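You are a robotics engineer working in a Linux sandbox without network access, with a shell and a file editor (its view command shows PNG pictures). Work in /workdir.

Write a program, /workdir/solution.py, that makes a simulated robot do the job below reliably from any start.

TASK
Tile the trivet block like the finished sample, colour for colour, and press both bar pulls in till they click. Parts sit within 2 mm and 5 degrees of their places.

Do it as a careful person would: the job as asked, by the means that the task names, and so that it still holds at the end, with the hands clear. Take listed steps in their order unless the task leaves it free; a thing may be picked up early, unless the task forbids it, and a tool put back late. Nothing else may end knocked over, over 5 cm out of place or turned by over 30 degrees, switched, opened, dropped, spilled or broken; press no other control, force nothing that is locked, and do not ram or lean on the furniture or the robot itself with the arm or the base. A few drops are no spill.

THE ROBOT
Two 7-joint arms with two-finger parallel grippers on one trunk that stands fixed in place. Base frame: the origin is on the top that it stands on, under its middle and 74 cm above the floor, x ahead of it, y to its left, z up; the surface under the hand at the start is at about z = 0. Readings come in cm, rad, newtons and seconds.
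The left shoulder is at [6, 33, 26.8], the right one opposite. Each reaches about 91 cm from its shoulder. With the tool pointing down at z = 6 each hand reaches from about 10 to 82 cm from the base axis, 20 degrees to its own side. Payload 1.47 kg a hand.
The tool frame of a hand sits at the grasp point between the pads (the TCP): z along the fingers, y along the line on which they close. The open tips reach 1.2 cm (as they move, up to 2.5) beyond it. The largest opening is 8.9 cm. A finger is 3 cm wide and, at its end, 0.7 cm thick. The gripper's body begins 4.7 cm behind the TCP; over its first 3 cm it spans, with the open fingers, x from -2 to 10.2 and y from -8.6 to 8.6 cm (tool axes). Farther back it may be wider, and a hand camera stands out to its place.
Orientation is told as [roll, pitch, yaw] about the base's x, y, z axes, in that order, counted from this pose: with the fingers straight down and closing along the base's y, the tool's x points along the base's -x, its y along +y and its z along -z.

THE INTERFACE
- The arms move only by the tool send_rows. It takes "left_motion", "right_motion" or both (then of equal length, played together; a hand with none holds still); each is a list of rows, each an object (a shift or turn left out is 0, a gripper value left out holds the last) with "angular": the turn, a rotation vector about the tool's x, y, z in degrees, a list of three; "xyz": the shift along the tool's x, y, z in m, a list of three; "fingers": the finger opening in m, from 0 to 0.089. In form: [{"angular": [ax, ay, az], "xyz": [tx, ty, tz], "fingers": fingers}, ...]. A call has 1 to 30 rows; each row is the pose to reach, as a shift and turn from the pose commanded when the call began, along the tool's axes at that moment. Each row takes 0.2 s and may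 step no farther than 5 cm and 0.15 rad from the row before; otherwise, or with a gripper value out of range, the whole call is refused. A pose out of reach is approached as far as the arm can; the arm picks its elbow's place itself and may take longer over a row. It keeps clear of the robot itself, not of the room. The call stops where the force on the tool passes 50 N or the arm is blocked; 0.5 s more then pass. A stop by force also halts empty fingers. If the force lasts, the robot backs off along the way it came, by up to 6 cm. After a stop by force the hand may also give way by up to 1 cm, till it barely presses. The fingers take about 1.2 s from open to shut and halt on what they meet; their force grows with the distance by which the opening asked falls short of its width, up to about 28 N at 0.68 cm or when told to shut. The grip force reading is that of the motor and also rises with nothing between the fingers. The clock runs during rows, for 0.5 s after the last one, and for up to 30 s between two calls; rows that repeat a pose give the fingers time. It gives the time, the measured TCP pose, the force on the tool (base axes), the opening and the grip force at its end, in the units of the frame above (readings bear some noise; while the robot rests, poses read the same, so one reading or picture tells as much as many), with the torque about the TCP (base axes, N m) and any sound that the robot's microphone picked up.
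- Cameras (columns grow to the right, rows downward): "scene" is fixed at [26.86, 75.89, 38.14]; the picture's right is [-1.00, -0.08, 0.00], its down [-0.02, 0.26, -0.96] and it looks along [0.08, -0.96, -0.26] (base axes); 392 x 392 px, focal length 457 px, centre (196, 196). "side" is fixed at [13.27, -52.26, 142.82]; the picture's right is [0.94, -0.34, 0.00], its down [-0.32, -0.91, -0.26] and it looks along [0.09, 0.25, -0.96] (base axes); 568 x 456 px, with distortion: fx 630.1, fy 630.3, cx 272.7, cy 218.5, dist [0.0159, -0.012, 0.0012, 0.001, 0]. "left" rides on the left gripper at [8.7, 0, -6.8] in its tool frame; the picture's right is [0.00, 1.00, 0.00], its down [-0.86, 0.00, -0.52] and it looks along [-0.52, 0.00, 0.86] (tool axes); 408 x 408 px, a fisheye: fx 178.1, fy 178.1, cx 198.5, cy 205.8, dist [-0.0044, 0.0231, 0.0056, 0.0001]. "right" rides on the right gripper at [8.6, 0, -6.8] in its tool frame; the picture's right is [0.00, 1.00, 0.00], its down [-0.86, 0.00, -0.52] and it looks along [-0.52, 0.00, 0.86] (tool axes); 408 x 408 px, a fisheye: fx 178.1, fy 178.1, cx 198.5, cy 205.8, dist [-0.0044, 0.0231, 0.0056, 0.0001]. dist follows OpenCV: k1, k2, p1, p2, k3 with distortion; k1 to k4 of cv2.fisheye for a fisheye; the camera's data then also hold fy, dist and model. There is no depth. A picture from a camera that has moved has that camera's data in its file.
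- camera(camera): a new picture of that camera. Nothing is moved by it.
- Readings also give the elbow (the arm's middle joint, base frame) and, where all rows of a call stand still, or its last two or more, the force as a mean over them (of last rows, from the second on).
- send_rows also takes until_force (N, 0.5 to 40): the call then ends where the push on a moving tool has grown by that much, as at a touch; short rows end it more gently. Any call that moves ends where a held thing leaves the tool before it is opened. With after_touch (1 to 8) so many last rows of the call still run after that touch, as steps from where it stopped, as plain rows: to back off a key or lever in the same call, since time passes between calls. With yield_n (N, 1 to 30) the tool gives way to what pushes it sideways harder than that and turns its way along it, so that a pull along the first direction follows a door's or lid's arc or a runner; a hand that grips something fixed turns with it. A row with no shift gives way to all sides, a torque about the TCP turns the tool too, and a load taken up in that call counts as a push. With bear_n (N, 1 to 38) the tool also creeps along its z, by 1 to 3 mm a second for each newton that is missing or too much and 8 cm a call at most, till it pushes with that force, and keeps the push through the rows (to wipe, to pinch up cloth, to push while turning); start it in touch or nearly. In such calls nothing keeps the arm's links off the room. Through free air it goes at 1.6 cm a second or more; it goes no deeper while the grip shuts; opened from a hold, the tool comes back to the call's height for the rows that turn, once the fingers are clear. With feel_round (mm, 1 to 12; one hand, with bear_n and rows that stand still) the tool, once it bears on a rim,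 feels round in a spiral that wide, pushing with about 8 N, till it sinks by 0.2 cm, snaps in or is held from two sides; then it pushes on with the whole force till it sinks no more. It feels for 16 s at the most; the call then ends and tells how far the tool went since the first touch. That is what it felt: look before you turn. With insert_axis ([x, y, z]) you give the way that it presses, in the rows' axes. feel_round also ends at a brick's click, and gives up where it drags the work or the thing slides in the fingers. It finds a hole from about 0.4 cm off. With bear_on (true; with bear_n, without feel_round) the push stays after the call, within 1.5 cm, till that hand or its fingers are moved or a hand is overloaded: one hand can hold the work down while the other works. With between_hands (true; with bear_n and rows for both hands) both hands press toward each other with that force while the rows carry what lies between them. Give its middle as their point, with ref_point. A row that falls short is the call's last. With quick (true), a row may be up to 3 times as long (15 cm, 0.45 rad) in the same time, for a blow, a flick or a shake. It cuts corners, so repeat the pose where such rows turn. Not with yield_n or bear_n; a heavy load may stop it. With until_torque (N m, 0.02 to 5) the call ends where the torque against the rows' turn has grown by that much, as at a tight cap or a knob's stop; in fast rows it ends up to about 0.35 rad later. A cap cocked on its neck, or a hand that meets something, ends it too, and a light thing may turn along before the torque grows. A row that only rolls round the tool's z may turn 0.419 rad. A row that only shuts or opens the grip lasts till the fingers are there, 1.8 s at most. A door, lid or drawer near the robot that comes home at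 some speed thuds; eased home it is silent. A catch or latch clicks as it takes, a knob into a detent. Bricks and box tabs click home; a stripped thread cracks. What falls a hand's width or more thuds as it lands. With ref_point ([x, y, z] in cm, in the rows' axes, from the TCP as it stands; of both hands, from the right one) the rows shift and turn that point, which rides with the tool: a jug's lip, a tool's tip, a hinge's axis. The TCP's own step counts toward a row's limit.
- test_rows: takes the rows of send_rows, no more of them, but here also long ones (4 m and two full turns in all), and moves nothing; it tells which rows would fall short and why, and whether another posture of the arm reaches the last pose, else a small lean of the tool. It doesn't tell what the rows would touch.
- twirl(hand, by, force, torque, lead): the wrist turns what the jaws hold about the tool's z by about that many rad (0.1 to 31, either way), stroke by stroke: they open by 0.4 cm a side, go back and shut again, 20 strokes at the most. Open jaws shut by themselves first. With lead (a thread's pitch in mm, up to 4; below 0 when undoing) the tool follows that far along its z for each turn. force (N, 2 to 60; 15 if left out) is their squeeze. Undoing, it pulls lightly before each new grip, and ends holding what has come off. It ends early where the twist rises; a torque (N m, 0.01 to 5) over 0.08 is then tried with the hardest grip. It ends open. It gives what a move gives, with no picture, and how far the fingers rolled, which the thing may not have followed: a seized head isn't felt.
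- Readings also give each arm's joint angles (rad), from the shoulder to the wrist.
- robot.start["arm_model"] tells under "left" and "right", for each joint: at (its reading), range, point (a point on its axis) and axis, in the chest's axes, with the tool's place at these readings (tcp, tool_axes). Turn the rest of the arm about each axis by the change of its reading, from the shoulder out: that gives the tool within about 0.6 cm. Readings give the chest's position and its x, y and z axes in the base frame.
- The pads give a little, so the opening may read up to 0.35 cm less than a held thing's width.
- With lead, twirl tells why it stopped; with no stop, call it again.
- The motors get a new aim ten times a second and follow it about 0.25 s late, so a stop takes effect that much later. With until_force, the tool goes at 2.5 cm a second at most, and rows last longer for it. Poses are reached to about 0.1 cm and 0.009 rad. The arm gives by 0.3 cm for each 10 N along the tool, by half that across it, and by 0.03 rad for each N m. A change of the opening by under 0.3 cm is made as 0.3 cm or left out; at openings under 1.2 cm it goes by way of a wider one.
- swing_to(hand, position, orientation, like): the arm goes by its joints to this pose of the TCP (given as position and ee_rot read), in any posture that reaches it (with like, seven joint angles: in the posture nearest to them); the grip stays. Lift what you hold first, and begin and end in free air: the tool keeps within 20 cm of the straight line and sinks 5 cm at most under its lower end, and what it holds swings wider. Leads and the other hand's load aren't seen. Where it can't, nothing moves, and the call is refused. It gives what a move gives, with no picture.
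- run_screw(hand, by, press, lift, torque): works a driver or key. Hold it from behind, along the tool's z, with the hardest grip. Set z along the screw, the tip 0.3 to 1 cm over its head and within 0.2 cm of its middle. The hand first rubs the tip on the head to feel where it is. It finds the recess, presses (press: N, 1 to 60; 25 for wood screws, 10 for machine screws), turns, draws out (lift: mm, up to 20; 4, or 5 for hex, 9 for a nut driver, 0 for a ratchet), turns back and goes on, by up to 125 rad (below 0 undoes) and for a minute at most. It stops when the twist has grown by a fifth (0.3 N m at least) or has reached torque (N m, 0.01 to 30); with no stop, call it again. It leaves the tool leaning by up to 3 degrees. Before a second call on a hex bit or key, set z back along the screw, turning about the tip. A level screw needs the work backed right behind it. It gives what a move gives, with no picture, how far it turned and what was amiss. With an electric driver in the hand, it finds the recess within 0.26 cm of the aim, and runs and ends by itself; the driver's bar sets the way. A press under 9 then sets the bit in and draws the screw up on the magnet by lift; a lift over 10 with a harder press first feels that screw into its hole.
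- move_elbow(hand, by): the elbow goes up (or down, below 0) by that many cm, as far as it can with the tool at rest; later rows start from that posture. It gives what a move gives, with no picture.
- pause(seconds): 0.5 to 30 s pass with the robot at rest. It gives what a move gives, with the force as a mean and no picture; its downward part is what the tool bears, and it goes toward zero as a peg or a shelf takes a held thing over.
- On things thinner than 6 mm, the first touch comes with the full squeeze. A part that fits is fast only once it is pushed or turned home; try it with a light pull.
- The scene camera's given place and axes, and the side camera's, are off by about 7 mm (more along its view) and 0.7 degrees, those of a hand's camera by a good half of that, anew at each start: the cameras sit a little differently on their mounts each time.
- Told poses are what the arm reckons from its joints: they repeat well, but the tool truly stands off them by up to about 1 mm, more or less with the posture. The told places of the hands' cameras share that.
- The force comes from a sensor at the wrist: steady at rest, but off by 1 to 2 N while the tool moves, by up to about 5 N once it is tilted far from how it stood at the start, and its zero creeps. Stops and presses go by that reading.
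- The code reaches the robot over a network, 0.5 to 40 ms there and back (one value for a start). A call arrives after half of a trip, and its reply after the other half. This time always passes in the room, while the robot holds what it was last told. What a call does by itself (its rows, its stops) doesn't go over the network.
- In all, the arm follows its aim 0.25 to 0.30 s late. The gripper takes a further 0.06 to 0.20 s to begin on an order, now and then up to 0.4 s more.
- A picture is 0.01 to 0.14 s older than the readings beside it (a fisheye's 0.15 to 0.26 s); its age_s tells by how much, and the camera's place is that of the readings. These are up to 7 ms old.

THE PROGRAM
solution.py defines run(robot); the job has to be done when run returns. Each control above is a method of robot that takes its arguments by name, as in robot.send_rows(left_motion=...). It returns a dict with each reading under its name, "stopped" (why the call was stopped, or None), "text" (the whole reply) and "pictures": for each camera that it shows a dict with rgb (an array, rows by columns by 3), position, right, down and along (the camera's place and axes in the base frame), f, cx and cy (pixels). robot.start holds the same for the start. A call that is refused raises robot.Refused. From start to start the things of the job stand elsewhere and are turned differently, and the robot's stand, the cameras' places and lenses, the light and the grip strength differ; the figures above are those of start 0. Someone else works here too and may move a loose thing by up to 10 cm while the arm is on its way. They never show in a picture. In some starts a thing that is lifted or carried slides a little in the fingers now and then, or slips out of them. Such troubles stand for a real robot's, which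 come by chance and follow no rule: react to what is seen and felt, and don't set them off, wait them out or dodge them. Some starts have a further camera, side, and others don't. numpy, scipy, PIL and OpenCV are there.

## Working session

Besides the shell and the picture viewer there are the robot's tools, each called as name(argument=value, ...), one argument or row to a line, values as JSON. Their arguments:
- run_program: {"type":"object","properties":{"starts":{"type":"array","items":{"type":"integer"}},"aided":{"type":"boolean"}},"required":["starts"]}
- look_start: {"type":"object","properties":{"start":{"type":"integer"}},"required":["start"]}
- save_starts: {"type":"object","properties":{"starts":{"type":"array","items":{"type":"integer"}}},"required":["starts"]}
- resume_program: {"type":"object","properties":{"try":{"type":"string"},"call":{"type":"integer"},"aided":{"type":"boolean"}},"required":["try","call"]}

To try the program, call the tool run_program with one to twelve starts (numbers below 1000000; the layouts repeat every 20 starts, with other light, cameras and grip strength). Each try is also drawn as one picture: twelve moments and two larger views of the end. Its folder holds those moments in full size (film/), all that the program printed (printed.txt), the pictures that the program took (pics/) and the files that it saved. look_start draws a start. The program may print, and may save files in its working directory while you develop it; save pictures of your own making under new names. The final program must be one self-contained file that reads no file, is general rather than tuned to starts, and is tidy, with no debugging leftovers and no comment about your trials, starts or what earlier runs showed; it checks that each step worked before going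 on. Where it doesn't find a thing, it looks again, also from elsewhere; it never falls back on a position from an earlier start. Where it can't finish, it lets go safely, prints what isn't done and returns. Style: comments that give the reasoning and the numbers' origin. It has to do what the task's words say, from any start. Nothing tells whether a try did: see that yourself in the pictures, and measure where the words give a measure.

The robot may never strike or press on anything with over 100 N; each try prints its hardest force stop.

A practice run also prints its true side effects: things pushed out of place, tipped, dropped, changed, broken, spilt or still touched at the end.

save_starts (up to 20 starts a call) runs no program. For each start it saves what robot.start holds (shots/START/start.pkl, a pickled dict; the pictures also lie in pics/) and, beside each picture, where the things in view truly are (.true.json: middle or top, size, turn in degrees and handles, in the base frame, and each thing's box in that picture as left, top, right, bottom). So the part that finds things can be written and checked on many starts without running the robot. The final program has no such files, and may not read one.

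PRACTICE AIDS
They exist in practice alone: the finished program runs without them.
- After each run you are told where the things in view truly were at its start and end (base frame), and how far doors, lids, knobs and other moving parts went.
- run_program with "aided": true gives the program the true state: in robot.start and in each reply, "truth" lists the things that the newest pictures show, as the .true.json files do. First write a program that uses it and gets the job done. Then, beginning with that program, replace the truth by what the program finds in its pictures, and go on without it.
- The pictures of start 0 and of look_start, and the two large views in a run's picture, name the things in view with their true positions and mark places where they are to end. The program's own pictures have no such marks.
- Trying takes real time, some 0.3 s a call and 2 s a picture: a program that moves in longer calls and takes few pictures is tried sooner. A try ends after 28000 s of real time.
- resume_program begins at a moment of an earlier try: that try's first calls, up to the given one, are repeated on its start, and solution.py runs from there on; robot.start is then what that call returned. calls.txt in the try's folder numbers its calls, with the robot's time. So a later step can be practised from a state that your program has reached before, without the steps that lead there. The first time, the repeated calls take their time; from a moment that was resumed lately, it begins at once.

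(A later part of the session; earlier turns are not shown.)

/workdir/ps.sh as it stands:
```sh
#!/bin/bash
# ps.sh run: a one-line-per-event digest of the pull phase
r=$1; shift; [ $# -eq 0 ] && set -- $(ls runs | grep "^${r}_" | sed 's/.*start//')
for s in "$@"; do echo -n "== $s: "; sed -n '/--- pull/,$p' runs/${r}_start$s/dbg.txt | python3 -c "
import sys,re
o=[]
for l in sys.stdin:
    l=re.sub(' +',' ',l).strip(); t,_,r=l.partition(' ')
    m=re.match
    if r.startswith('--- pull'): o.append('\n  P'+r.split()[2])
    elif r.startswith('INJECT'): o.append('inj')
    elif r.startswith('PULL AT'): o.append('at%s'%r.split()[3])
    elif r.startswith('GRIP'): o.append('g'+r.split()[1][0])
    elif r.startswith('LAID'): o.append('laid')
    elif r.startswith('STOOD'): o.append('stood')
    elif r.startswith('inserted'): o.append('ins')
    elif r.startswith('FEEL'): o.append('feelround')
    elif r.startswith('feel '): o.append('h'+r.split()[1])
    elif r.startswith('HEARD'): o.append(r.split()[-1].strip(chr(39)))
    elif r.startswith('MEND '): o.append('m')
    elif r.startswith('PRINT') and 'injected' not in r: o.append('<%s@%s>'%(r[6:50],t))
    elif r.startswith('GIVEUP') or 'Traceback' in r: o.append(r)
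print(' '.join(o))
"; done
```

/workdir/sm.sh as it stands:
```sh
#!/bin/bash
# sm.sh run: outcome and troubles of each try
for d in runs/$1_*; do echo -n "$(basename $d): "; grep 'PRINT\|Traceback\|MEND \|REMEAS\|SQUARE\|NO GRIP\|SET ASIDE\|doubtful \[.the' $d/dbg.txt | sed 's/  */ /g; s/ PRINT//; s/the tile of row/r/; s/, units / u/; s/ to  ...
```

run_program(
  starts=[140,162,165,167,170,171,172,173,174,175,176,177],
  aided=true,
)

```text
start 140: the program ran to its end; ended at 565 s after 359 calls; force stops 0; side effects: none; picture: runs/028_start140/film.png
truly, at the start (base frame, cm): trivet block middle [27.5, -22.0, 2.6], turned -90.0 degrees; long tile middle [24.5, -46.0, 1.4], turned -89.0 degrees; square tile middle [24.5, -55.4, 1.4], turned -90.0 degrees; long tile middle [24.5, 2.0, 1.4], turned -92.0 degrees; square tile middle [24.5, 11.4, 1.4], turned -90.0 degrees; medium tile middle [30.0, -44.7, 1.4], turned -92.0 degrees; short tile middle [30.0, -54.1, 1.4], turned -91.0 degrees; medium tile middle [30.0, 0.7, 1.4], turned -88.0 degrees; short tile middle [30.0, 10.1, 1.4], turned -90.0 degrees; medium tile middle [35.5, -44.7, 1.4], turned -88.0 degrees; short tile middle [35.5, -54.1, 1.4], turned -92.0 degrees; medium tile middle [35.5, 0.7, 1.4], turned -89.0 degrees; short tile middle [35.5, 10.1, 1.4], turned -91.0 degrees; medium tile middle [41.0, -44.7, 1.4], turned -88.0 degrees; short tile middle [41.0, -54.1, 1.4], turned -91.0 degrees; medium tile middle [41.0, 0.7, 1.4], turned -92.0 degrees
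truly, at the end (base frame, cm): trivet block middle [27.5, -22.0, 2.6], turned -90.0 degrees; long tile middle [24.9, -22.0, 4.4], turned -90.0 degrees; square tile middle [27.5, -12.9, 4.4], turned -90.0 degrees; long tile middle [30.1, -16.8, 4.4], turned -90.0 degrees; square tile middle [30.2, -23.3, 4.4], turned -90.0 degrees; medium tile middle [30.1, -28.5, 4.4], turned -90.0 degrees; short tile middle [27.5, -29.8, 4.4], turned -90.0 degrees; medium tile middle [27.5, -18.1, 4.4], turned -90.0 degrees; short tile middle [25.0, -29.8, 4.4], turned -90.0 degrees; medium tile middle [22.3, -15.5, 4.4], turned -90.0 degrees; short tile middle [22.3, -22.0, 4.4], turned -90.0 degrees; medium tile middle [32.7, -20.7, 4.4], turned -90.0 degrees; short tile middle [32.7, -14.2, 4.4], turned -90.0 degrees; medium tile middle [32.8, -28.5, 4.4], turned -90.0 degrees; short tile middle [27.6, -24.6, 4.4], turned -90.0 degrees; medium tile middle [22.4, -28.5, 4.4], turned -90.0 degrees

start 162: the program ran to its end; ended at 671 s after 414 calls; force stops 0; side effects: none; picture: runs/028_start162/film.png
truly, at the start (base frame, cm): trivet block middle [27.0, -20.1, 2.6], turned -90.0 degrees; long tile middle [23.9, -44.1, 1.4], turned -89.0 degrees; square tile middle [23.9, -53.5, 1.4], turned -90.0 degrees; long tile middle [24.1, 3.9, 1.4], turned -92.0 degrees; square tile middle [24.2, 13.3, 1.4], turned -90.0 degrees; medium tile middle [29.4, -42.8, 1.4], turned -92.0 degrees; short tile middle [29.4, -52.2, 1.4], turned -91.0 degrees; medium tile middle [29.6, 2.6, 1.4], turned -88.0 degrees; short tile middle [29.6, 12.0, 1.4], turned -90.0 degrees; medium tile middle [34.9, -42.8, 1.4], turned -88.0 degrees; short tile middle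 [34.9, -52.2, 1.4], turned -92.0 degrees; medium tile middle [35.1, 2.6, 1.4], turned -89.0 degrees; short tile middle [35.1, 12.0, 1.4], turned -91.0 degrees; medium tile middle [40.4, -42.9, 1.4], turned -88.0 degrees; short tile middle [40.4, -52.3, 1.4], turned -91.0 degrees; medium tile middle [40.6, 2.5, 1.4], turned -92.0 degrees
truly, at the end (base frame, cm): trivet block middle [27.0, -20.1, 2.6], turned -90.0 degrees; long tile middle [24.5, -20.1, 4.4], turned -90.0 degrees; square tile middle [27.0, -11.0, 4.4], turned -90.0 degrees; long tile middle [29.7, -14.9, 4.4], turned -90.0 degrees; square tile middle [29.7, -21.4, 4.4], turned -90.0 degrees; medium tile middle [21.9, -13.6, 4.4], turned -90.0 degrees; short tile middle [27.0, -27.9, 4.4], turned -91.0 degrees; medium tile middle [27.0, -16.2, 4.4], turned -90.0 degrees; short tile middle [21.8, -20.1, 4.4], turned -90.0 degrees; medium tile middle [29.6, -26.6, 4.4], turned -90.0 degrees; short tile middle [24.4, -27.9, 4.4], turned -90.0 degrees; medium tile middle [32.2, -18.9, 4.4], turned -90.0 degrees; short tile middle [32.3, -12.4, 4.4], turned -90.0 degrees; medium tile middle [21.8, -26.6, 4.4], turned -90.0 degrees; short tile middle [27.0, -22.7, 4.4], turned -90.0 degrees; medium tile middle [32.2, -26.6, 4.4], turned -90.0 degrees

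start 165: the program ran to its end; ended at 617 s after 384 calls; force stops 0; side effects: none; picture: runs/028_start165/film.png
truly, at the start (base frame, cm): trivet block middle [27.5, -22.0, 2.6], turned -90.0 degrees; long tile middle [24.5, -46.0, 1.4], turned -89.0 degrees; square tile middle [24.5, -55.4, 1.4], turned -90.0 degrees; long tile middle [24.5, 2.0, 1.4], turned -92.0 degrees; square tile middle [24.5, 11.4, 1.4], turned -90.0 degrees; medium tile middle [30.0, -44.7, 1.4], turned -92.0 degrees; short tile middle [30.0, -54.1, 1.4], turned -91.0 degrees; medium tile middle [30.0, 0.7, 1.4], turned -88.0 degrees; short tile middle [30.0, 10.1, 1.4], turned -90.0 degrees; medium tile middle [35.5, -44.7, 1.4], turned -88.0 degrees; short tile middle [35.5, -54.1, 1.4], turned -92.0 degrees; medium tile middle [35.5, 0.7, 1.4], turned -89.0 degrees; short tile middle [35.5, 10.1, 1.4], turned -91.0 degrees; medium tile middle [41.0, -44.7, 1.4], turned -88.0 degrees; short tile middle [41.0, -54.1, 1.4], turned -91.0 degrees; medium tile middle [41.0, 0.7, 1.4], turned -92.0 degrees
truly, at the end (base frame, cm): trivet block middle [27.5, -22.0, 2.6], turned -90.0 degrees; long tile middle [24.9, -22.0, 4.4], turned -90.0 degrees; square tile middle [27.5, -12.9, 4.4], turned -90.0 degrees; long tile middle [30.1, -16.8, 4.4], turned -90.0 degrees; square tile middle [30.1, -23.3, 4.4], turned -91.0 degrees; medium tile middle [30.1, -28.5, 4.4], turned -90.0 degrees; short tile middle [27.5, -29.8, 4.4], turned -90.0 degrees; medium tile middle [27.5, -18.1, 4.4], turned -90.0 degrees; short tile middle [24.9, -29.8, 4.4], turned -90.0 degrees; medium tile middle [22.3, -15.5, 4.4], turned -90.0 degrees; short tile middle [22.3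, -22.0, 4.4], turned -90.0 degrees; medium tile middle [32.8, -20.7, 4.4], turned -90.0 degrees; short tile middle [27.6, -24.6, 4.4], turned -90.0 degrees; medium tile middle [32.8, -28.5, 4.4], turned -90.0 degrees; short tile middle [32.7, -14.2, 4.4], turned -89.0 degrees; medium tile middle [22.3, -28.5, 4.4], turned -90.0 degrees

start 167: the program ran to its end; ended at 621 s after 390 calls; force stops 0; side effects: none; picture: runs/028_start167/film.png
truly, at the start (base frame, cm): trivet block middle [27.5, -22.0, 2.6], turned -90.0 degrees; long tile middle [24.5, -46.0, 1.4], turned -89.0 degrees; square tile middle [24.5, -55.4, 1.4], turned -90.0 degrees; long tile middle [24.5, 2.0, 1.4], turned -92.0 degrees; square tile middle [24.5, 11.4, 1.4], turned -90.0 degrees; medium tile middle [30.0, -44.7, 1.4], turned -92.0 degrees; short tile middle [30.0, -54.1, 1.4], turned -91.0 degrees; medium tile middle [30.0, 0.7, 1.4], turned -88.0 degrees; short tile middle [30.0, 10.1, 1.4], turned -90.0 degrees; medium tile middle [35.5, -44.7, 1.4], turned -88.0 degrees; short tile middle [35.5, -54.1, 1.4], turned -92.0 degrees; medium tile middle [35.5, 0.7, 1.4], turned -89.0 degrees; short tile middle [35.5, 10.1, 1.4], turned -91.0 degrees; medium tile middle [41.0, -44.7, 1.4], turned -88.0 degrees; short tile middle [41.0, -54.1, 1.4], turned -91.0 degrees; medium tile middle [41.0, 0.7, 1.4], turned -92.0 degrees
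truly, at the end (base frame, cm): trivet block middle [27.5, -22.0, 2.6], turned -90.0 degrees; long tile middle [24.9, -22.0, 4.4], turned -90.0 degrees; square tile middle [27.5, -12.9, 4.4], turned -90.0 degrees; long tile middle [30.1, -16.8, 4.4], turned -90.0 degrees; square tile middle [30.1, -23.3, 4.4], turned -89.0 degrees; medium tile middle [22.3, -15.5, 4.4], turned -90.0 degrees; short tile middle [27.5, -29.8, 4.4], turned -90.0 degrees; medium tile middle [27.5, -18.1, 4.4], turned -90.0 degrees; short tile middle [22.3, -22.0, 4.4], turned -90.0 degrees; medium tile middle [30.1, -28.5, 4.4], turned -91.0 degrees; short tile middle [24.9, -29.8, 4.4], turned -90.0 degrees; medium tile middle [32.7, -20.7, 4.4], turned -90.0 degrees; short tile middle [32.7, -14.2, 4.4], turned -90.0 degrees; medium tile middle [32.7, -28.5, 4.4], turned -90.0 degrees; short tile middle [27.5, -24.6, 4.4], turned -90.0 degrees; medium tile middle [22.4, -28.5, 4.4], turned -90.0 degrees

start 170: the program ran to its end; ended at 602 s after 383 calls; force stops 0; side effects: none; picture: runs/028_start170/film.png
truly, at the start (base frame, cm): trivet block middle [27.5, -22.0, 2.6], turned -90.0 degrees; long tile middle [24.5, -46.0, 1.4], turned -89.0 degrees; square tile middle [24.5, -55.4, 1.4], turned -90.0 degrees; long tile middle [24.5, 2.0, 1.4], turned -92.0 degrees; square tile middle [24.5, 11.4, 1.4], turned -90.0 degrees; medium tile middle [30.0, -44.7, 1.4], turned -92.0 degrees; short tile middle [30.0, -54.1, 1.4], turned -91.0 degrees; medium tile middle [30.0, 0.7, 1.4], turned -88.0 degrees; short tile middle [30.0, 10.1, 1.4], turned -90.0 degrees; medium tile middle [35.5, -44.7, 1.4], turned -88.0 degrees; short tile middle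 [35.5, -54.1, 1.4], turned -92.0 degrees; medium tile middle [35.5, 0.7, 1.4], turned -89.0 degrees; short tile middle [35.5, 10.1, 1.4], turned -91.0 degrees; medium tile middle [41.0, -44.7, 1.4], turned -88.0 degrees; short tile middle [41.0, -54.1, 1.4], turned -91.0 degrees; medium tile middle [41.0, 0.7, 1.4], turned -92.0 degrees
truly, at the end (base frame, cm): trivet block middle [27.5, -22.0, 2.6], turned -90.0 degrees; long tile middle [24.9, -22.0, 4.4], turned -90.0 degrees; square tile middle [27.5, -12.9, 4.4], turned -90.0 degrees; long tile middle [30.1, -16.8, 4.4], turned -90.0 degrees; square tile middle [30.1, -23.3, 4.4], turned -90.0 degrees; medium tile middle [22.3, -15.5, 4.4], turned -90.0 degrees; short tile middle [27.6, -29.8, 4.4], turned -90.0 degrees; medium tile middle [27.5, -18.1, 4.4], turned -90.0 degrees; short tile middle [22.3, -22.0, 4.4], turned -90.0 degrees; medium tile middle [30.1, -28.5, 4.4], turned -90.0 degrees; short tile middle [24.9, -29.8, 4.4], turned -89.0 degrees; medium tile middle [32.7, -20.7, 4.4], turned -90.0 degrees; short tile middle [32.7, -14.2, 4.4], turned -90.0 degrees; medium tile middle [32.7, -28.5, 4.4], turned -90.0 degrees; short tile middle [27.5, -24.6, 4.4], turned -90.0 degrees; medium tile middle [22.4, -28.5, 4.4], turned -90.0 degrees

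start 171: the program ran to its end; ended at 616 s after 375 calls; force stops 0; side effects: none; picture: runs/028_start171/film.png
truly, at the start (base frame, cm): trivet block middle [27.2, -20.7, 2.6], turned -90.0 degrees; long tile middle [24.1, -44.7, 1.4], turned -89.0 degrees; square tile middle [24.1, -54.1, 1.4], turned -90.0 degrees; long tile middle [24.2, 3.3, 1.4], turned -92.0 degrees; square tile middle [24.3, 12.7, 1.4], turned -90.0 degrees; medium tile middle [29.6, -43.4, 1.4], turned -92.0 degrees; short tile middle [29.6, -52.8, 1.4], turned -91.0 degrees; medium tile middle [29.7, 2.0, 1.4], turned -88.0 degrees; short tile middle [29.7, 11.4, 1.4], turned -90.0 degrees; medium tile middle [35.1, -43.5, 1.4], turned -88.0 degrees; short tile middle [35.1, -52.9, 1.4], turned -92.0 degrees; medium tile middle [35.2, 1.9, 1.4], turned -89.0 degrees; short tile middle [35.2, 11.3, 1.4], turned -91.0 degrees; medium tile middle [40.6, -43.5, 1.4], turned -88.0 degrees; short tile middle [40.6, -52.9, 1.4], turned -91.0 degrees; medium tile middle [40.7, 1.9, 1.4], turned -92.0 degrees
truly, at the end (base frame, cm): trivet block middle [27.2, -20.7, 2.6], turned -90.0 degrees; long tile middle [24.6, -20.7, 4.4], turned -90.0 degrees; square tile middle [27.2, -11.6, 4.4], turned -90.0 degrees; long tile middle [29.8, -15.5, 4.4], turned -90.0 degrees; square tile middle [29.7, -22.0, 4.4], turned -90.0 degrees; medium tile middle [22.0, -14.2, 4.4], turned -90.0 degrees; short tile middle [27.2, -28.5, 4.4], turned -90.0 degrees; medium tile middle [27.2, -16.8, 4.4], turned -90.0 degrees; short tile middle [22.0, -20.7, 4.4], turned -90.0 degrees; medium tile middle [29.8, -27.2, 4.4], turned -91.0 degrees; short tile middle [24.6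, -28.5, 4.4], turned -90.0 degrees; medium tile middle [32.4, -19.4, 4.4], turned -90.0 degrees; short tile middle [32.4, -12.9, 4.4], turned -90.0 degrees; medium tile middle [22.0, -27.2, 4.4], turned -90.0 degrees; short tile middle [27.2, -23.3, 4.4], turned -90.0 degrees; medium tile middle [32.4, -27.3, 4.4], turned -90.0 degrees

start 172: the program ran to its end; ended at 678 s after 425 calls; force stops 0; side effects: none; picture: runs/028_start172/film.png
truly, at the start (base frame, cm): trivet block middle [27.1, -20.8, 2.6], turned -90.0 degrees; long tile middle [24.3, -44.8, 1.4], turned -89.0 degrees; square tile middle [24.4, -54.2, 1.4], turned -90.0 degrees; long tile middle [24.0, 3.2, 1.4], turned -92.0 degrees; square tile middle [23.9, 12.6, 1.4], turned -90.0 degrees; medium tile middle [29.8, -43.4, 1.4], turned -92.0 degrees; short tile middle [29.9, -52.8, 1.4], turned -91.0 degrees; medium tile middle [29.5, 2.0, 1.4], turned -88.0 degrees; short tile middle [29.4, 11.4, 1.4], turned -90.0 degrees; medium tile middle [35.3, -43.4, 1.4], turned -88.0 degrees; short tile middle [35.4, -52.8, 1.4], turned -92.0 degrees; medium tile middle [35.0, 2.0, 1.4], turned -89.0 degrees; short tile middle [34.9, 11.4, 1.4], turned -91.0 degrees; medium tile middle [40.8, -43.4, 1.4], turned -88.0 degrees; short tile middle [40.9, -52.8, 1.4], turned -91.0 degrees; medium tile middle [40.5, 2.0, 1.4], turned -92.0 degrees
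truly, at the end (base frame, cm): trivet block middle [27.2, -20.8, 2.6], turned -90.0 degrees; long tile middle [24.6, -20.7, 4.4], turned -90.0 degrees; square tile middle [27.1, -11.6, 4.4], turned -90.0 degrees; long tile middle [29.7, -15.5, 4.4], turned -89.0 degrees; square tile middle [29.8, -22.1, 4.4], turned -90.0 degrees; medium tile middle [22.0, -14.3, 4.4], turned -90.0 degrees; short tile middle [24.5, -13.0, 4.4], turned -90.0 degrees; medium tile middle [27.1, -16.8, 4.4], turned -89.0 degrees; short tile middle [21.9, -20.8, 4.4], turned -90.0 degrees; medium tile middle [29.8, -27.3, 4.4], turned -89.0 degrees; short tile middle [24.6, -28.6, 4.4], turned -89.0 degrees; medium tile middle [32.4, -19.4, 4.4], turned -89.0 degrees; short tile middle [32.3, -12.9, 4.4], turned -89.0 degrees; medium tile middle [22.0, -27.3, 4.4], turned -90.0 degrees; short tile middle [27.2, -23.4, 4.4], turned -90.0 degrees; medium tile middle [32.4, -27.2, 4.4], turned -89.0 degrees

start 173: the program ran to its end; ended at 619 s after 383 calls; force stops 0; side effects: none; picture: runs/028_start173/film.png
truly, at the start (base frame, cm): trivet block middle [27.5, -22.0, 2.6], turned -90.0 degrees; long tile middle [24.5, -46.0, 1.4], turned -89.0 degrees; square tile middle [24.5, -55.4, 1.4], turned -90.0 degrees; long tile middle [24.5, 2.0, 1.4], turned -92.0 degrees; square tile middle [24.5, 11.4, 1.4], turned -90.0 degrees; medium tile middle [30.0, -44.7, 1.4], turned -92.0 degrees; short tile middle [30.0, -54.1, 1.4], turned -91.0 degrees; medium tile middle [30.0, 0.7, 1.4], turned -88.0 degrees; short tile middle [30.0, 10.1, 1.4], turned -90.0 degrees; medium tile middle [35.5, -44.7, 1.4], turned -88.0 degrees; short tile middle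 [35.5, -54.1, 1.4], turned -92.0 degrees; medium tile middle [35.5, 0.7, 1.4], turned -89.0 degrees; short tile middle [35.5, 10.1, 1.4], turned -91.0 degrees; medium tile middle [41.0, -44.7, 1.4], turned -88.0 degrees; short tile middle [41.0, -54.1, 1.4], turned -91.0 degrees; medium tile middle [41.0, 0.7, 1.4], turned -92.0 degrees
truly, at the end (base frame, cm): trivet block middle [27.5, -22.0, 2.6], turned -90.0 degrees; long tile middle [25.0, -22.0, 4.4], turned -90.0 degrees; square tile middle [27.5, -12.9, 4.4], turned -90.0 degrees; long tile middle [30.2, -16.8, 4.4], turned -90.0 degrees; square tile middle [30.1, -23.3, 4.4], turned -90.0 degrees; medium tile middle [22.3, -15.5, 4.4], turned -90.0 degrees; short tile middle [24.9, -14.2, 4.4], turned -90.0 degrees; medium tile middle [27.5, -18.1, 4.4], turned -90.0 degrees; short tile middle [24.9, -29.8, 4.4], turned -90.0 degrees; medium tile middle [30.1, -28.5, 4.4], turned -90.0 degrees; short tile middle [22.3, -22.0, 4.4], turned -90.0 degrees; medium tile middle [32.7, -20.7, 4.4], turned -90.0 degrees; short tile middle [27.5, -24.6, 4.4], turned -90.0 degrees; medium tile middle [22.3, -28.5, 4.4], turned -90.0 degrees; short tile middle [32.7, -14.2, 4.4], turned -90.0 degrees; medium tile middle [32.7, -28.5, 4.4], turned -90.0 degrees

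start 174: the program ran to its end; ended at 702 s after 421 calls; force stops 0; side effects: none; picture: runs/028_start174/film.png
truly, at the start (base frame, cm): trivet block middle [27.5, -22.0, 2.6], turned -90.0 degrees; long tile middle [24.5, -46.0, 1.4], turned -89.0 degrees; square tile middle [24.5, -55.4, 1.4], turned -90.0 degrees; long tile middle [24.5, 2.0, 1.4], turned -92.0 degrees; square tile middle [24.5, 11.4, 1.4], turned -90.0 degrees; medium tile middle [30.0, -44.7, 1.4], turned -92.0 degrees; short tile middle [30.0, -54.1, 1.4], turned -91.0 degrees; medium tile middle [30.0, 0.7, 1.4], turned -88.0 degrees; short tile middle [30.0, 10.1, 1.4], turned -90.0 degrees; medium tile middle [35.5, -44.7, 1.4], turned -88.0 degrees; short tile middle [35.5, -54.1, 1.4], turned -92.0 degrees; medium tile middle [35.5, 0.7, 1.4], turned -89.0 degrees; short tile middle [35.5, 10.1, 1.4], turned -91.0 degrees; medium tile middle [41.0, -44.7, 1.4], turned -88.0 degrees; short tile middle [41.0, -54.1, 1.4], turned -91.0 degrees; medium tile middle [41.0, 0.7, 1.4], turned -92.0 degrees
truly, at the end (base frame, cm): trivet block middle [27.5, -22.0, 2.6], turned -90.0 degrees; long tile middle [24.9, -22.0, 4.4], turned -90.0 degrees; square tile middle [27.6, -12.9, 4.4], turned -180.0 degrees; long tile middle [30.1, -16.8, 4.4], turned -90.0 degrees; square tile middle [30.1, -23.3, 4.4], turned -90.0 degrees; medium tile middle [22.4, -15.5, 4.4], turned -90.0 degrees; short tile middle [27.6, -29.8, 4.4], turned -90.0 degrees; medium tile middle [27.5, -18.1, 4.4], turned -90.0 degrees; short tile middle [22.3, -22.0, 4.4], turned -90.0 degrees; medium tile middle [30.1, -28.5, 4.4], turned -90.0 degrees; short tile middle [25.0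, -29.8, 4.4], turned -90.0 degrees; medium tile middle [32.7, -20.7, 4.4], turned -90.0 degrees; short tile middle [32.7, -14.2, 4.4], turned -90.0 degrees; medium tile middle [32.8, -28.5, 4.4], turned -90.0 degrees; short tile middle [27.5, -24.6, 4.4], turned -90.0 degrees; medium tile middle [22.3, -28.5, 4.4], turned -90.0 degrees

start 175: the program ran to its end; ended at 722 s after 442 calls; force stops 0; side effects: none; picture: runs/028_start175/film.png
truly, at the start (base frame, cm): trivet block middle [27.7, -20.6, 2.6], turned -91.0 degrees; long tile middle [24.4, -44.5, 1.4], turned -90.0 degrees; square tile middle [24.3, -53.9, 1.4], turned -91.0 degrees; long tile middle [25.0, 3.5, 1.4], turned -93.0 degrees; square tile middle [25.2, 12.9, 1.4], turned -91.0 degrees; medium tile middle [29.9, -43.3, 1.4], turned -93.0 degrees; short tile middle [29.8, -52.7, 1.4], turned -92.0 degrees; medium tile middle [30.5, 2.1, 1.4], turned -89.0 degrees; short tile middle [30.6, 11.5, 1.4], turned -91.0 degrees; medium tile middle [35.4, -43.4, 1.4], turned -89.0 degrees; short tile middle [35.3, -52.8, 1.4], turned -93.0 degrees; medium tile middle [36.0, 2.0, 1.4], turned -90.0 degrees; short tile middle [36.1, 11.4, 1.4], turned -92.0 degrees; medium tile middle [40.9, -43.4, 1.4], turned -89.0 degrees; short tile middle [40.8, -52.8, 1.4], turned -92.0 degrees; medium tile middle [41.5, 2.0, 1.4], turned -93.0 degrees
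truly, at the end (base frame, cm): trivet block middle [27.7, -20.6, 2.6], turned -91.0 degrees; long tile middle [25.1, -20.5, 4.4], turned -91.0 degrees; square tile middle [27.9, -11.4, 4.4], turned -91.0 degrees; long tile middle [30.5, -15.4, 4.4], turned -91.0 degrees; square tile middle [30.3, -21.9, 4.4], turned -90.0 degrees; medium tile middle [22.7, -14.0, 4.4], turned -91.0 degrees; short tile middle [25.2, -12.7, 4.4], turned -90.0 degrees; medium tile middle [22.5, -26.9, 4.4], turned -91.0 degrees; short tile middle [25.0, -28.3, 4.4], turned -90.0 degrees; medium tile middle [30.3, -27.1, 4.4], turned -91.0 degrees; short tile middle [22.5, -20.5, 4.4], turned -91.0 degrees; medium tile middle [33.0, -19.3, 4.4], turned -91.0 degrees; short tile middle [33.0, -12.8, 4.4], turned -91.0 degrees; medium tile middle [32.8, -27.2, 4.4], turned -91.0 degrees; short tile middle [27.7, -23.2, 4.4], turned -91.0 degrees; medium tile middle [27.8, -16.6, 4.4], turned -91.0 degrees

start 176: the program ran to its end; ended at 604 s after 378 calls; force stops 0; side effects: none; picture: runs/028_start176/film.png
truly, at the start (base frame, cm): trivet block middle [26.8, -20.7, 2.6], turned -90.0 degrees; long tile middle [23.7, -44.7, 1.4], turned -89.0 degrees; square tile middle [23.7, -54.1, 1.4], turned -90.0 degrees; long tile middle [23.9, 3.3, 1.4], turned -92.0 degrees; square tile middle [23.9, 12.7, 1.4], turned -90.0 degrees; medium tile middle [29.2, -43.4, 1.4], turned -92.0 degrees; short tile middle [29.2, -52.8, 1.4], turned -91.0 degrees; medium tile middle [29.4, 2.0, 1.4], turned -88.0 degrees; short tile middle [29.4, 11.4, 1.4], turned -90.0 degrees; medium tile middle [34.7, -43.5, 1.4], turned -88.0 degrees; short tile middle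 [34.7, -52.9, 1.4], turned -92.0 degrees; medium tile middle [34.9, 1.9, 1.4], turned -89.0 degrees; short tile middle [34.9, 11.3, 1.4], turned -91.0 degrees; medium tile middle [40.2, -43.5, 1.4], turned -88.0 degrees; short tile middle [40.2, -52.9, 1.4], turned -91.0 degrees; medium tile middle [40.4, 1.9, 1.4], turned -92.0 degrees
truly, at the end (base frame, cm): trivet block middle [26.8, -20.7, 2.6], turned -90.0 degrees; long tile middle [24.2, -20.7, 4.4], turned -90.0 degrees; square tile middle [26.8, -11.6, 4.4], turned -90.0 degrees; long tile middle [29.5, -15.5, 4.4], turned -90.0 degrees; square tile middle [29.4, -22.0, 4.4], turned -90.0 degrees; medium tile middle [21.7, -14.2, 4.4], turned -90.0 degrees; short tile middle [26.8, -28.5, 4.4], turned -90.0 degrees; medium tile middle [26.9, -16.8, 4.4], turned -90.0 degrees; short tile middle [21.6, -20.7, 4.4], turned -90.0 degrees; medium tile middle [29.4, -27.3, 4.4], turned -91.0 degrees; short tile middle [24.1, -28.5, 4.4], turned -90.0 degrees; medium tile middle [32.0, -19.4, 4.4], turned -90.0 degrees; short tile middle [32.1, -12.9, 4.4], turned -90.0 degrees; medium tile middle [32.0, -27.3, 4.4], turned -90.0 degrees; short tile middle [26.8, -23.3, 4.4], turned -90.0 degrees; medium tile middle [21.6, -27.2, 4.4], turned -90.0 degrees

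start 177: the program ran to its end; ended at 663 s after 409 calls; force stops 0; side effects: none; picture: runs/028_start177/film.png
truly, at the start (base frame, cm): trivet block middle [27.5, -22.0, 2.6], turned -90.0 degrees; long tile middle [24.5, -46.0, 1.4], turned -89.0 degrees; square tile middle [24.5, -55.4, 1.4], turned -90.0 degrees; long tile middle [24.5, 2.0, 1.4], turned -92.0 degrees; square tile middle [24.5, 11.4, 1.4], turned -90.0 degrees; medium tile middle [30.0, -44.7, 1.4], turned -92.0 degrees; short tile middle [30.0, -54.1, 1.4], turned -91.0 degrees; medium tile middle [30.0, 0.7, 1.4], turned -88.0 degrees; short tile middle [30.0, 10.1, 1.4], turned -90.0 degrees; medium tile middle [35.5, -44.7, 1.4], turned -88.0 degrees; short tile middle [35.5, -54.1, 1.4], turned -92.0 degrees; medium tile middle [35.5, 0.7, 1.4], turned -89.0 degrees; short tile middle [35.5, 10.1, 1.4], turned -91.0 degrees; medium tile middle [41.0, -44.7, 1.4], turned -88.0 degrees; short tile middle [41.0, -54.1, 1.4], turned -91.0 degrees; medium tile middle [41.0, 0.7, 1.4], turned -92.0 degrees
truly, at the end (base frame, cm): trivet block middle [27.5, -22.0, 2.6], turned -90.0 degrees; long tile middle [24.9, -22.0, 4.4], turned -90.0 degrees; square tile middle [27.6, -12.9, 4.4], turned -90.0 degrees; long tile middle [30.1, -16.8, 4.4], turned -90.0 degrees; square tile middle [30.1, -23.3, 4.4], turned -90.0 degrees; medium tile middle [22.4, -15.4, 4.4], turned -90.0 degrees; short tile middle [27.6, -29.8, 4.4], turned -90.0 degrees; medium tile middle [27.5, -18.1, 4.4], turned -90.0 degrees; short tile middle [22.3, -22.0, 4.4], turned -90.0 degrees; medium tile middle [30.1, -28.5, 4.4], turned -90.0 degrees; short tile middle [24.9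, -29.8, 4.4], turned -91.0 degrees; medium tile middle [32.7, -20.7, 4.4], turned -90.0 degrees; short tile middle [32.8, -14.2, 4.4], turned -90.0 degrees; medium tile middle [22.3, -28.5, 4.4], turned -90.0 degrees; short tile middle [27.6, -24.6, 4.4], turned -90.0 degrees; medium tile middle [32.8, -28.5, 4.4], turned -90.0 degrees
```

```bash
cd /workdir && ./sm.sh 028; ./ps.sh 028 | cut -c1-260; grep -h "MEND " runs/028_*/dbg.txt | cut -c1-170 | head -40
```

```text
028_start140:  222.9 MEND; 457.6 MEND; 565.0 DONE;
028_start162:  130.1 SQUARE UP; 153.8 r 3 u5-6: it does not sit in its pocket; 153.8 MEND; 197.1 SQUARE UP; 314.1 MEND; 557.1 MEND; 671.4 DONE;
028_start165:  51.0 MEND; 69.2 r 3 u1-1: NOSHUT; 69.2 MEND; 250.7 MEND; 280.5 MEND; 617.0 DONE;
028_start167:  54.5 MEND; 72.4 r 3 u1-1: NOSHUT; 203.4 r 1 u4-5: SLIP; 203.4 MEND; 266.7 MEND; 572.2 MEND; 620.5 DONE;
028_start170:  49.0 MEND; 83.2 MEND; 121.4 r 3 u5-6: SLIP; 196.2 MEND; 249.0 MEND; 276.7 MEND; 350.9 MEND; 424.0 MEND; 602.1 DONE;
028_start171:  103.0 MEND; 222.4 MEND; 294.9 MEND; 368.9 MEND; 471.6 MEND; 567.4 MEND; 615.6 DONE;
028_start172:  68.7 r 3 u1-1: NOSHUT; 68.7 MEND; 140.5 r 3 u5-6: SLIP; 145.2 NO GRIP; 145.2 MEND; 250.5 MEND; 265.2 r 5 u1-2: SLIP; 412.8 r 4 u1-4: SLIP; 500.8 r 3 u5-6: SLIP; 500.8 MEND; 678.0 DONE;
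028_start173:  229.1 MEND; 243.7 r 5 u1-2: NOSHUT; 243.7 MEND; 618.8 DONE;
028_start174:  70.5 r 3 u1-1: SLIP; 70.5 MEND; 93.5 SET ASIDE; 159.4 r 3 u5-6: SLIP; 179.5 r 3 u5-6: SLIP; 248.2 r 1 u1-3: SLIP; 287.1 SET ASIDE; 365.7 MEND; 595.0 MEND; 702.1 DONE;
028_start175:  55.6 MEND; 99.0 r 3 u2-4: SLIP; 99.0 MEND; 257.6 MEND; 573.2 a pull: SLIP; 616.9 MEND; 632.4 MEND; 722.2 DONE;
028_start176:  103.8 MEND; 118.8 r 3 u5-6: NOSHUT; 250.7 MEND; 484.3 MEND; 549.5 MEND; 603.8 DONE;
028_start177:  51.0 MEND; 85.0 MEND; 99.3 r 3 u2-4: SLIP; 99.3 MEND; 210.0 MEND; 260.5 MEND; 287.4 MEND; 350.0 r 2 u1-2: SLIP; 350.0 MEND; 387.6 MEND; 459.5 MEND; 620.4 a pull: SLIP; 663.1 DONE;
== 140: 
  P-1 m ins h0.19 snap h0.09 
  P1 ins h0.20 snap h0.06 <All tiles are laid and both pulls have click@565.0>
== 162: 
  P-1 m ins h0.20 snap h0.09 
  P1 ins h0.24 snap h0.11 <All tiles are laid and both pulls have click@671.4>
== 165: 
  P-1 ins h0.19 snap h0.05 
  P1 feelround ins h0.19 snap h0.06 <All tiles are laid and both pulls have click@617.0>
== 167: 
  P-1 feelround ins h0.21 snap h0.09 
  P1 m ins h0.21 snap h0.09 <All tiles are laid and both pulls have click@620.5>
== 170: 
  P-1 ins h0.19 snap h0.05 
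  P1 ins h0.15 snap h0.05 <All tiles are laid and both pulls have click@602.1>
== 171: 
  P-1 m feelround feelround ins h0.19 snap h0.08 
  P1 m ins h0.17 snap h0.04 <All tiles are laid and both pulls have click@615.6>
== 172: 
  P-1 ins h0.19 snap h0.08 
  P1 ins h0.20 snap h0.09 <All tiles are laid and both pulls have click@678.0>
== 173: 
  P-1 ins h0.20 snap h0.09 
  P1 feelround ins h0.20 snap h0.09 <All tiles are laid and both pulls have click@618.8>
== 174: 
  P-1 m ins h0.20 snap h0.08 
  P1 ins h0.20 snap h0.08 <All tiles are laid and both pulls have click@702.1>
== 175: 
  P-1 ins h0.19 snap h0.07 
  P1 <a pull: it slipped out of the fingers@573.2> at0.56 at0.57 gT laid m at0.74 m gT stood gT ins h0.18 snap h0.06 <All tiles are laid and both pulls have click@722.2>
== 176: 
  P-1 m ins h0.19 snap h0.07 
  P1 m ins h0.20 snap h0.08 <All tiles are laid and both pulls have click@603.8>
== 177: 
  P-1 feelround ins h0.20 snap h0.08 
  P1 <a pull: it slipped out of the fingers@620.4> ins h0.21 snap h0.09 <All tiles are laid and both pulls have click@663.1>
 222.9    MEND ([ 22.31 -28.51   7.32] y-90.0 t0.2) [-5.01, -60.6, 27.29] [ 1.  -1.6 -1.2  3.1 -1.2  1.6 -0.5] 23.69 5.16 new
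 457.6    MEND ([ 29.5  -68.65  17.88] y-90.2 t0.1) [-3.4, -43.99, 52.8] [ 0.5 -0.5 -1.4  2.2 -0.6  1.1 -2.1] 13.90 5.16 new
 153.8    MEND ([ 26.98 -22.82   7.77] y-90.3 t0.2) [-13.8, -16.41, 41.59] [ 2.6  1.1 -2.   3.   1.1  1.2 -1.9] -23.57 3.68 new
 314.1    MEND ([ 21.67 -26.66   7.31] y-90.0 t0.3) [-0.5, -61.9, 23.59] [ 1.2 -1.7 -1.2  3.1 -1.2  1.7 -0.4] 24.35 3.68 new
 557.1    MEND ([ 28.73 -66.83  17.83] y-90.4 t0.2) [-6.99, -45.11, 50.69] [ 0.5 -0.7 -1.3  2.3 -0.7  1.2 -2. ] 17.54 3.68 new
  51.0    MEND ([30.38  2.28 16.85] y-89.6 t0.4) [8.1, -30.19, 56.41] [ 1.1 -0.1 -0.1  2.3  0.   0.9 -0.6] 0.13 7.94 new
  69.2    MEND ([ 24.49 -55.42   3.99] y-90.2 t0.1) [-6.39, -42.4, 52.21] [ 0.3 -0.6 -1.4  2.8 -0.9  0.7 -1.8] 15.54 7.94 new
 250.7    MEND ([ 22.37 -28.57   7.33] y-89.7 t0.1) [-5.1, -60.59, 26.81] [ 1.  -1.6 -1.2  3.2 -1.2  1.6 -0.5] 23.73 7.94 new
 280.5    MEND ([ 32.69 -14.2    7.34] y-90.1 t0.2) [-8.09, -12.29, 42.9] [ 2.4  1.  -1.7  2.6  1.2  1.2 -1.8] -25.05 7.94 new
  54.5    MEND ([30.51  2.37 16.82] y-89.8 t0.1) [8.3, -30.1, 56.31] [ 1.1 -0.1 -0.1  2.3 -0.   0.9 -0.6] 0.24 7.86 new
 203.4    MEND ([27.56 -7.62  9.61] y-90.1 t0.2) [5.62, -34.6, 56.51] [ 1.  -0.2 -0.1  2.7 -0.   0.7 -0.7] 0.75 7.86 new
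 266.7    MEND ([ 22.33 -28.45   7.33] y-90.0 t0.3) [-6.61, -59.82, 29.9] [ 1.  -1.5 -1.1  3.2 -1.1  1.5 -0.6] 22.45 7.86 new
 572.2    MEND ([ 29.5  -68.66  17.77] y-90.0 t0.1) [12.81, -32.28, 55.81] [ 0.9  0.2 -1.9  2.3  0.3  1.  -2.8] -6.08 7.86 new
  49.0    MEND ([30.47  2.32 16.84] y-89.9 t0.1) [9.0, -30.89, 56.29] [ 1.6 -0.1 -0.6  2.3 -0.1  0.9 -0.6] 1.26 12.46 new
  83.2    MEND ([ 27.45 -12.86   7.33] y-90.1 t0.0) [6.2, -38.29, 56.11] [ 1.2 -0.3 -0.4  2.8 -0.2  0.6 -0.6] 3.99 12.46 new
 196.2    MEND ([ 22.32 -15.49   7.32] y-89.9 t0.2) [0.71, -42.4, 54.6] [ 1.  -0.5 -0.2  3.  -0.2  0.7 -0.6] 2.54 12.46 new
 249.0    MEND ([ 22.37 -28.58   7.33] y-90.0 t0.6) [-5.49, -60.29, 29.51] [ 1.  -1.6 -1.1  3.1 -1.1  1.6 -0.6] 23.35 12.46 new
 276.7    MEND ([ 32.72 -14.18   7.33] y-89.9 t0.1) [8.68, -36.9, 56.21] [ 1.3 -0.2 -0.7  2.7 -0.3  0.6 -0.7] 4.73 12.46 new
 350.9    MEND ([ 24.89 -14.19   7.33] y-89.9 t0.1) [5.0, -41.59, 55.3] [ 1.2 -0.4 -0.5  2.9 -0.3  0.6 -0.6] 5.38 12.46 new
 424.0    MEND ([ 30.13 -16.75   7.34] y-90.1 t0.1) [4.91, -38.3, 56.1] [ 1.  -0.3 -0.4  2.9 -0.2  0.6 -0.8] 3.79 12.46 new
 103.0    MEND ([ 27.12 -16.77   7.35] y-90.2 t0.1) [9.4, -48.7, 51.9] [ 1.5 -0.6 -1.   2.9 -0.8  0.8 -0.4] 14.52 7.49 new
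 222.4    MEND ([ 21.87 -27.16   7.36] y-90.2 t0.2) [-3.9, -61.01, 28.7] [ 1.1 -1.6 -1.1  3.2 -1.1  1.6 -0.5] 22.87 7.49 new
 294.9    MEND ([ 32.29 -27.18   7.35] y-90.3 t0.1) [3.39, -51.22, 50.21] [ 1.2 -0.7 -1.1  2.9 -0.9  0.9 -0.7] 17.23 7.49 new
 368.9    MEND ([ 24.56 -28.45   7.35] y-89.8 t0.4) [-7.91, -52.71, 44.2] [ 0.8 -1.1 -0.8  3.1 -0.8  1.1 -0.8] 15.83 7.49 new
 471.6    MEND ([ 29.03 -67.36  17.9 ] y-89.9 t0.1) [-6.0, -45.11, 51.2] [ 0.5 -0.6 -1.3  2.3 -0.7  1.1 -2. ] 16.71 7.49 new
 567.4    MEND ([ 29.02 -67.24  17.93] y-90.2 t0.0) [-7.0, -46.0, 50.3] [ 0.5 -0.7 -1.3  2.3 -0.7  1.2 -2. ] 18.04 7.49 new
  68.7    MEND ([ 24.39 -54.13   3.87] y-89.9 t0.3) [-5.03, -40.59, 53.4] [ 0.2 -0.5 -1.3  2.9 -0.9  0.6 -1.8] 13.30 2.84 new
 145.2    MEND ([ 31.29 -56.26  13.78] y-89.6 t0.4) [-3.3, -38.61, 54.51] [ 0.2 -0.5 -0.9  2.6 -0.5  0.9 -2. ] 10.42 2.84 new
 250.5    MEND ([ 22.02 -27.29   7.34] y-89.6 t0.2) [-3.2, -61.2, 28.39] [ 1.1 -1.6 -1.2  3.1 -1.2  1.6 -0.5] 23.47 2.84 new
 500.8    MEND ([ 32.94 -42.82   9.57] y-89.9 t0.1) [-3.91, -41.5, 53.59] [ 0.4 -0.6 -0.8  2.8 -0.6  0.8 -1.5] 11.38 2.84 new
 229.1    MEND ([ 22.34 -28.5    7.35] y-90.0 t0.0) [-6.31, -59.91, 29.9] [ 1.  -1.5 -1.1  3.2 -1.1  1.5 -0.6] 22.68 5.49 new
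 243.7    MEND ([ 41.02 -53.99   3.87] y-90.3 t0.3) [18.79, -30.89, 53.6] [ 0.5  0.3 -1.   2.4  0.5  0.6 -2.5] -8.39 5.49 new
  70.5    MEND ([ 27.48 -32.17   9.47] y-90.2 t0.4) [-9.39, -45.4, 49.02] [ 0.5 -0.9 -0.6  3.  -0.6  1.  -1.1] 11.80 4.73 new
 365.7    MEND ([ 22.32 -28.43   7.34] y-90.2 t0.0) [-6.21, -60.0, 29.81] [ 1.  -1.5 -1.1  3.2 -1.1  1.5 -0.6] 22.71 4.73 new
 595.0    MEND ([ 29.48 -68.61  17.83] y-89.9 t0.3) [-2.49, -42.9, 53.51] [ 0.5 -0.5 -1.3  2.3 -0.5  1.1 -2.2] 12.54 4.73 new
  55.6    MEND ([31.06  3.71 16.9 ] y-90.8 t0.1) [8.81, -28.99, 56.2] [ 1.2 -0.  -0.2  2.2 -0.   0.9 -0.6] 0.06 7.92 new
  99.0    MEND ([39.57  0.93  9.55] y-92.4 t0.3) [12.8, -23.79, 54.31] [ 1.1  0.2 -0.3  2.2  0.1  0.7 -0.8] -1.64 7.92 new
 257.6    MEND ([ 22.4  -27.03   7.34] y-90.7 t0.1) [-5.2, -59.21, 35.39] [ 1.  -1.4 -1.   3.2 -1.   1.4 -0.5] 20.80 7.92 new
 616.9    MEND ([ 26.66 -50.13   6.79] y-104.7 t20.1) [-8.41, -42.91, 50.9] [ 0.3 -0.7 -1.3  2.8 -0.5  0.8 -1.8] 16.83 7.92 new
 632.4    MEND ([ 40.37 -43.37  18.  ] y-90.5 t0.1) [0.01, -40.19, 55.0] [ 0.5 -0.4 -0.7  2.5 -0.3  1.  -1.6] 8.61 7.92 new
```

```bash
cd /workdir && sed -n '/r.*row 3, units 5 to 6/,/--- the tile of row 1/p' runs/028_start162/dbg.txt | cut -c1-190 | head -60; grep blockcheck runs/028_start162/dbg.txt; grep ' block (' runs/028_start162/dbg.txt | cut -c1-100
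```

```text
  74.1    blockcheck [0.01 0.06] 0.04
  95.1    blockcheck [0.03 0.04] 0.07
 119.4    blockcheck [-0.  0.] 0.04
 233.2    blockcheck [ 0.02 -0.02] 0.03
 256.8    blockcheck [-0.01  0.07] 0.13
 278.8    blockcheck [0.04 0.05] 0.15
 303.6    blockcheck [ 0.15 -0.21] 0.19
 332.7    blockcheck [0.01 0.09] 0.03
 354.0    blockcheck [0.   0.03] 0.03
 379.6    blockcheck [0.01 0.04] 0.03
 402.6    blockcheck [0.02 0.05] 0.06
 424.5    blockcheck [0.04 0.  ] 0.04
 447.7    blockcheck [ 0.04 -0.03] -0.07
 469.4    blockcheck [0.03 0.05] 0.08
 493.5    blockcheck [0.04 0.02] 0.07
 516.6    blockcheck [0.04 0.02] 0.06
  30.3 block ([ 26.92 -20.22   3.82] y-90.2 t0.0) [-0.22 -0.06  0.51 -0.13  0.56  0.24] [3, 2, 3, 2,
```

```bash
cd /workdir && for s in 171 165 167 173 177; do echo == $s; grep ' block (' runs/028_start$s/dbg.txt | cut -c1-100; sed -n '/--- pull/,$p' runs/028_start$s/dbg.txt | grep "bar held\|bar touch\|FEEL\|bear {'bear_n': 8\|inserted" | sed "s/\['t.*first touch//" | cut -c1-150; done
```

```text
== 171
  29.5 block ([ 27.12 -20.66   3.89] y-90.1 t0.0) [-0.17  0.52  0.33 -0.26  0.38 -0.6 ] [3, 2, 3, 2,
 488.9    bar held True ([ 0.02  0.   -1.46] y0.0 t0.0) [0. 0. 0.] 1.20 ([-8.44 14.52  0.65] y0.5 t0.0) 63
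 497.9    bar touch ([27.08 -7.72  9.78] y-0.3 t0.2) 1.24
 500.1    bear {'bear_n': 8} ([27.13 -7.64  9.76] y0.2 t0.1) [-0.9, -0.1, 6.2]
 506.1    FEEL : [-0.5, 0.16, -0.64]', 'stopped in row 8 (right hand): it sank and bears again, or is held from two sides; the commanded pose is now t
 506.1    bear {'bear_n': 8, 'feel_round': 4} ([26.63 -7.51  9.15] y1.6 t3.3) [0.0, -0.3, 1.5]
 523.3    FEEL : [0.23, -0.14, -0.48]']
 523.3    bear {'bear_n': 8, 'feel_round': 8} ([26.81 -7.61  8.64] y0.2 t1.8) [0.3, -0.2, 7.3]
 526.0    inserted ([ 0.07  0.   -1.46] y0.0 t0.0)
 584.4    bar held True ([ 0.03 -0.   -1.49] y-0.0 t0.0) [0. 0. 0.] 1.20 ([ 8.48 14.54  0.65] y0.3 t0.0) 77
 593.9    bar touch ([ 27.3  -33.59   8.73] y179.8 t0.2) 0.19
 596.2    inserted ([ 0.13 -0.   -1.49] y-0.0 t0.0)
== 165
  25.8 block ([ 27.5  -22.01   3.86] y-89.7 t0.0) [ 0.3  -0.07  0.8   0.04 -0.01 -0.08] [3, 2, 3, 2,
 512.0    bar held True ([-0.    0.   -1.49] y0.0 t0.0) [0. 0. 0.] 1.19 ([-8.44 14.53  0.65] y0.4 t0.0) 66
 521.6    bar touch ([27.46 -9.11  8.72] y0.4 t0.2) 0.21
 524.0    inserted ([-0.    0.   -1.49] y0.0 t0.0)
 572.2    bar held True ([-0.01  0.   -1.47] y-0.0 t0.0) [0. 0. 0.] 1.16 ([ 8.64 14.45  0.65] y0.6 t0.0) 80
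 582.6    bar touch ([ 27.47 -34.91   9.69] y-179.6 t0.2) 1.18
 584.8    bear {'bear_n': 8} ([ 27.47 -34.91   9.68] y-179.6 t0.3) [-4.7, 1.6, 5.3]
 587.3    FEEL : [-0.11, 0.09, -0.9]', 'stopped in row 8 (right hand): it sank and bears again, or is held from two sides; the commanded pose is now t
 587.3    bear {'bear_n': 8, 'feel_round': 4} ([ 27.34 -34.84   8.79] y-179.5 t0.4) [-0.5, 0.6, 2.0]
 589.7    inserted ([-0.05  0.   -1.47] y-0.0 t0.0)
== 167
  29.8 block ([ 27.53 -21.98   3.84] y-90.0 t0.0) [-0.22  0.1  -0.35  0.1   0.14 -0.31] [3, 2, 3, 2,
 516.6    bar held True ([-0.02  0.   -1.53] y0.0 t0.0) [0. 0. 0.] 1.19 ([-8.59 14.47  0.65] y0.6 t0.0) 69
 526.6    bar touch ([27.58 -9.06  9.81] y-0.2 t0.3) 1.32
 528.8    bear {'bear_n': 8} ([27.54 -8.97  9.79] y-0.2 t0.5) [-2.4, -0.1, 7.7]
 532.6    FEEL : [-0.07, -0.09, -1.05]', 'stopped in row 8 (right hand): it sank and bears again, or is held from two sides; the commanded pose is now
 532.6    bear {'bear_n': 8, 'feel_round': 4} ([27.49 -9.04  8.71] y0.7 t2.5) [0.7, 0.0, 0.6]
 534.9    inserted ([-0.02 -0.   -1.53] y0.0 t0.0)
 585.7    bar held True ([-0.01  0.   -1.47] y0.0 t0.0) [0. 0. 0.] 1.19 ([ 8.51 14.47  0.65] y0.5 t0.0) 83
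 595.1    bar touch ([ 27.49 -34.92   8.67] y180.0 t0.2) 0.18
 597.4    inserted ([-0.02 -0.   -1.47] y0.0 t0.0)
== 173
  30.4 block ([ 27.51 -21.97   3.87] y-89.8 t0.0) [ 0.14  0.32 -1.13 -0.29 -0.02  0.12] [3, 2, 3, 2,
 512.7    bar held True ([-0.02  0.   -1.48] y0.0 t0.0) [0. 0. 0.] 1.15 ([-8.54 14.48  0.65] y0.3 t0.0) 69
 522.2    bar touch ([27.48 -9.06  8.7 ] y0.2 t0.4) 0.18
 524.6    inserted ([-0.02  0.   -1.48] y0.0 t0.0)
 574.1    bar held True ([ 0.04  0.   -1.51] y0.0 t0.0) [0. 0. 0.] 1.15 ([ 8.55 14.46  0.65] y0.3 t0.0) 83
 584.4    bar touch ([ 27.58 -34.86   9.64] y180.0 t0.2) 1.12
 586.6    bear {'bear_n': 8} ([ 27.55 -34.83   9.32] y-180.0 t0.1) [-0.6, 0.4, -1.0]
 594.6    FEEL : [-0.23, 0.07, -0.06]', 'stopped in row 8 (right hand): it sank and bears again, or is held from two sides; the commanded pose is now 
 594.6    bear {'bear_n': 8, 'feel_round': 4} ([ 27.35 -34.76   8.63] y-179.8 t1.7) [-0.9, 0.2, 1.2]
 597.0    inserted ([ 0.01  0.   -1.51] y0.0 t0.0)
== 177
  26.3 block ([ 27.52 -21.99   3.83] y-90.1 t0.0) [ 0.07 -0.14  0.19  0.79 -0.3   0.32] [3, 2, 3, 2,
 550.9    bar held True ([-0.04  0.   -1.54] y-0.0 t0.0) [0. 0. 0.] 1.20 ([-8.7  14.5   0.65] y0.6 t0.0) 69
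 559.1    bar touch ([27.47 -9.07  9.68] y0.0 t0.1) 1.20
 561.2    bear {'bear_n': 8} ([27.46 -9.01  9.61] y0.2 t0.2) [-5.9, -0.1, 7.6]
 563.7    FEEL : [-0.16, -0.1, -0.93]', 'stopped in row 8 (right hand): it sank and bears again, or is held from two sides; the commanded pose is now 
 563.7    bear {'bear_n': 8, 'feel_round': 4} ([27.28 -9.08  8.69] y0.1 t1.0) [-0.2, 0.0, 1.7]
 566.0    inserted ([ 0.04  0.   -1.54] y-0.0 t0.0)
 619.0    bar held True ([-0.04  0.   -1.48] y0.0 t0.0) [0. 0. 0.] 1.15 ([ 8.51 14.55  0.65] y0.6 t0.0) 83
 630.7    bar held True ([-0.05  0.   -1.53] y0.0 t0.0) [0. 0. 0.] 1.15 ([ 8.43 14.63  0.65] y0.5 t0.0) 84
 640.8    bar touch ([ 27.49 -34.91   9.64] y-179.9 t0.4) 1.16
 643.0    bear {'bear_n': 8} ([ 27.52 -34.97   8.69] y180.0 t0.4) [-2.9, 1.3, 6.9]
 645.7    inserted ([-0.06 -0.   -1.53] y0.0 t0.0)
```

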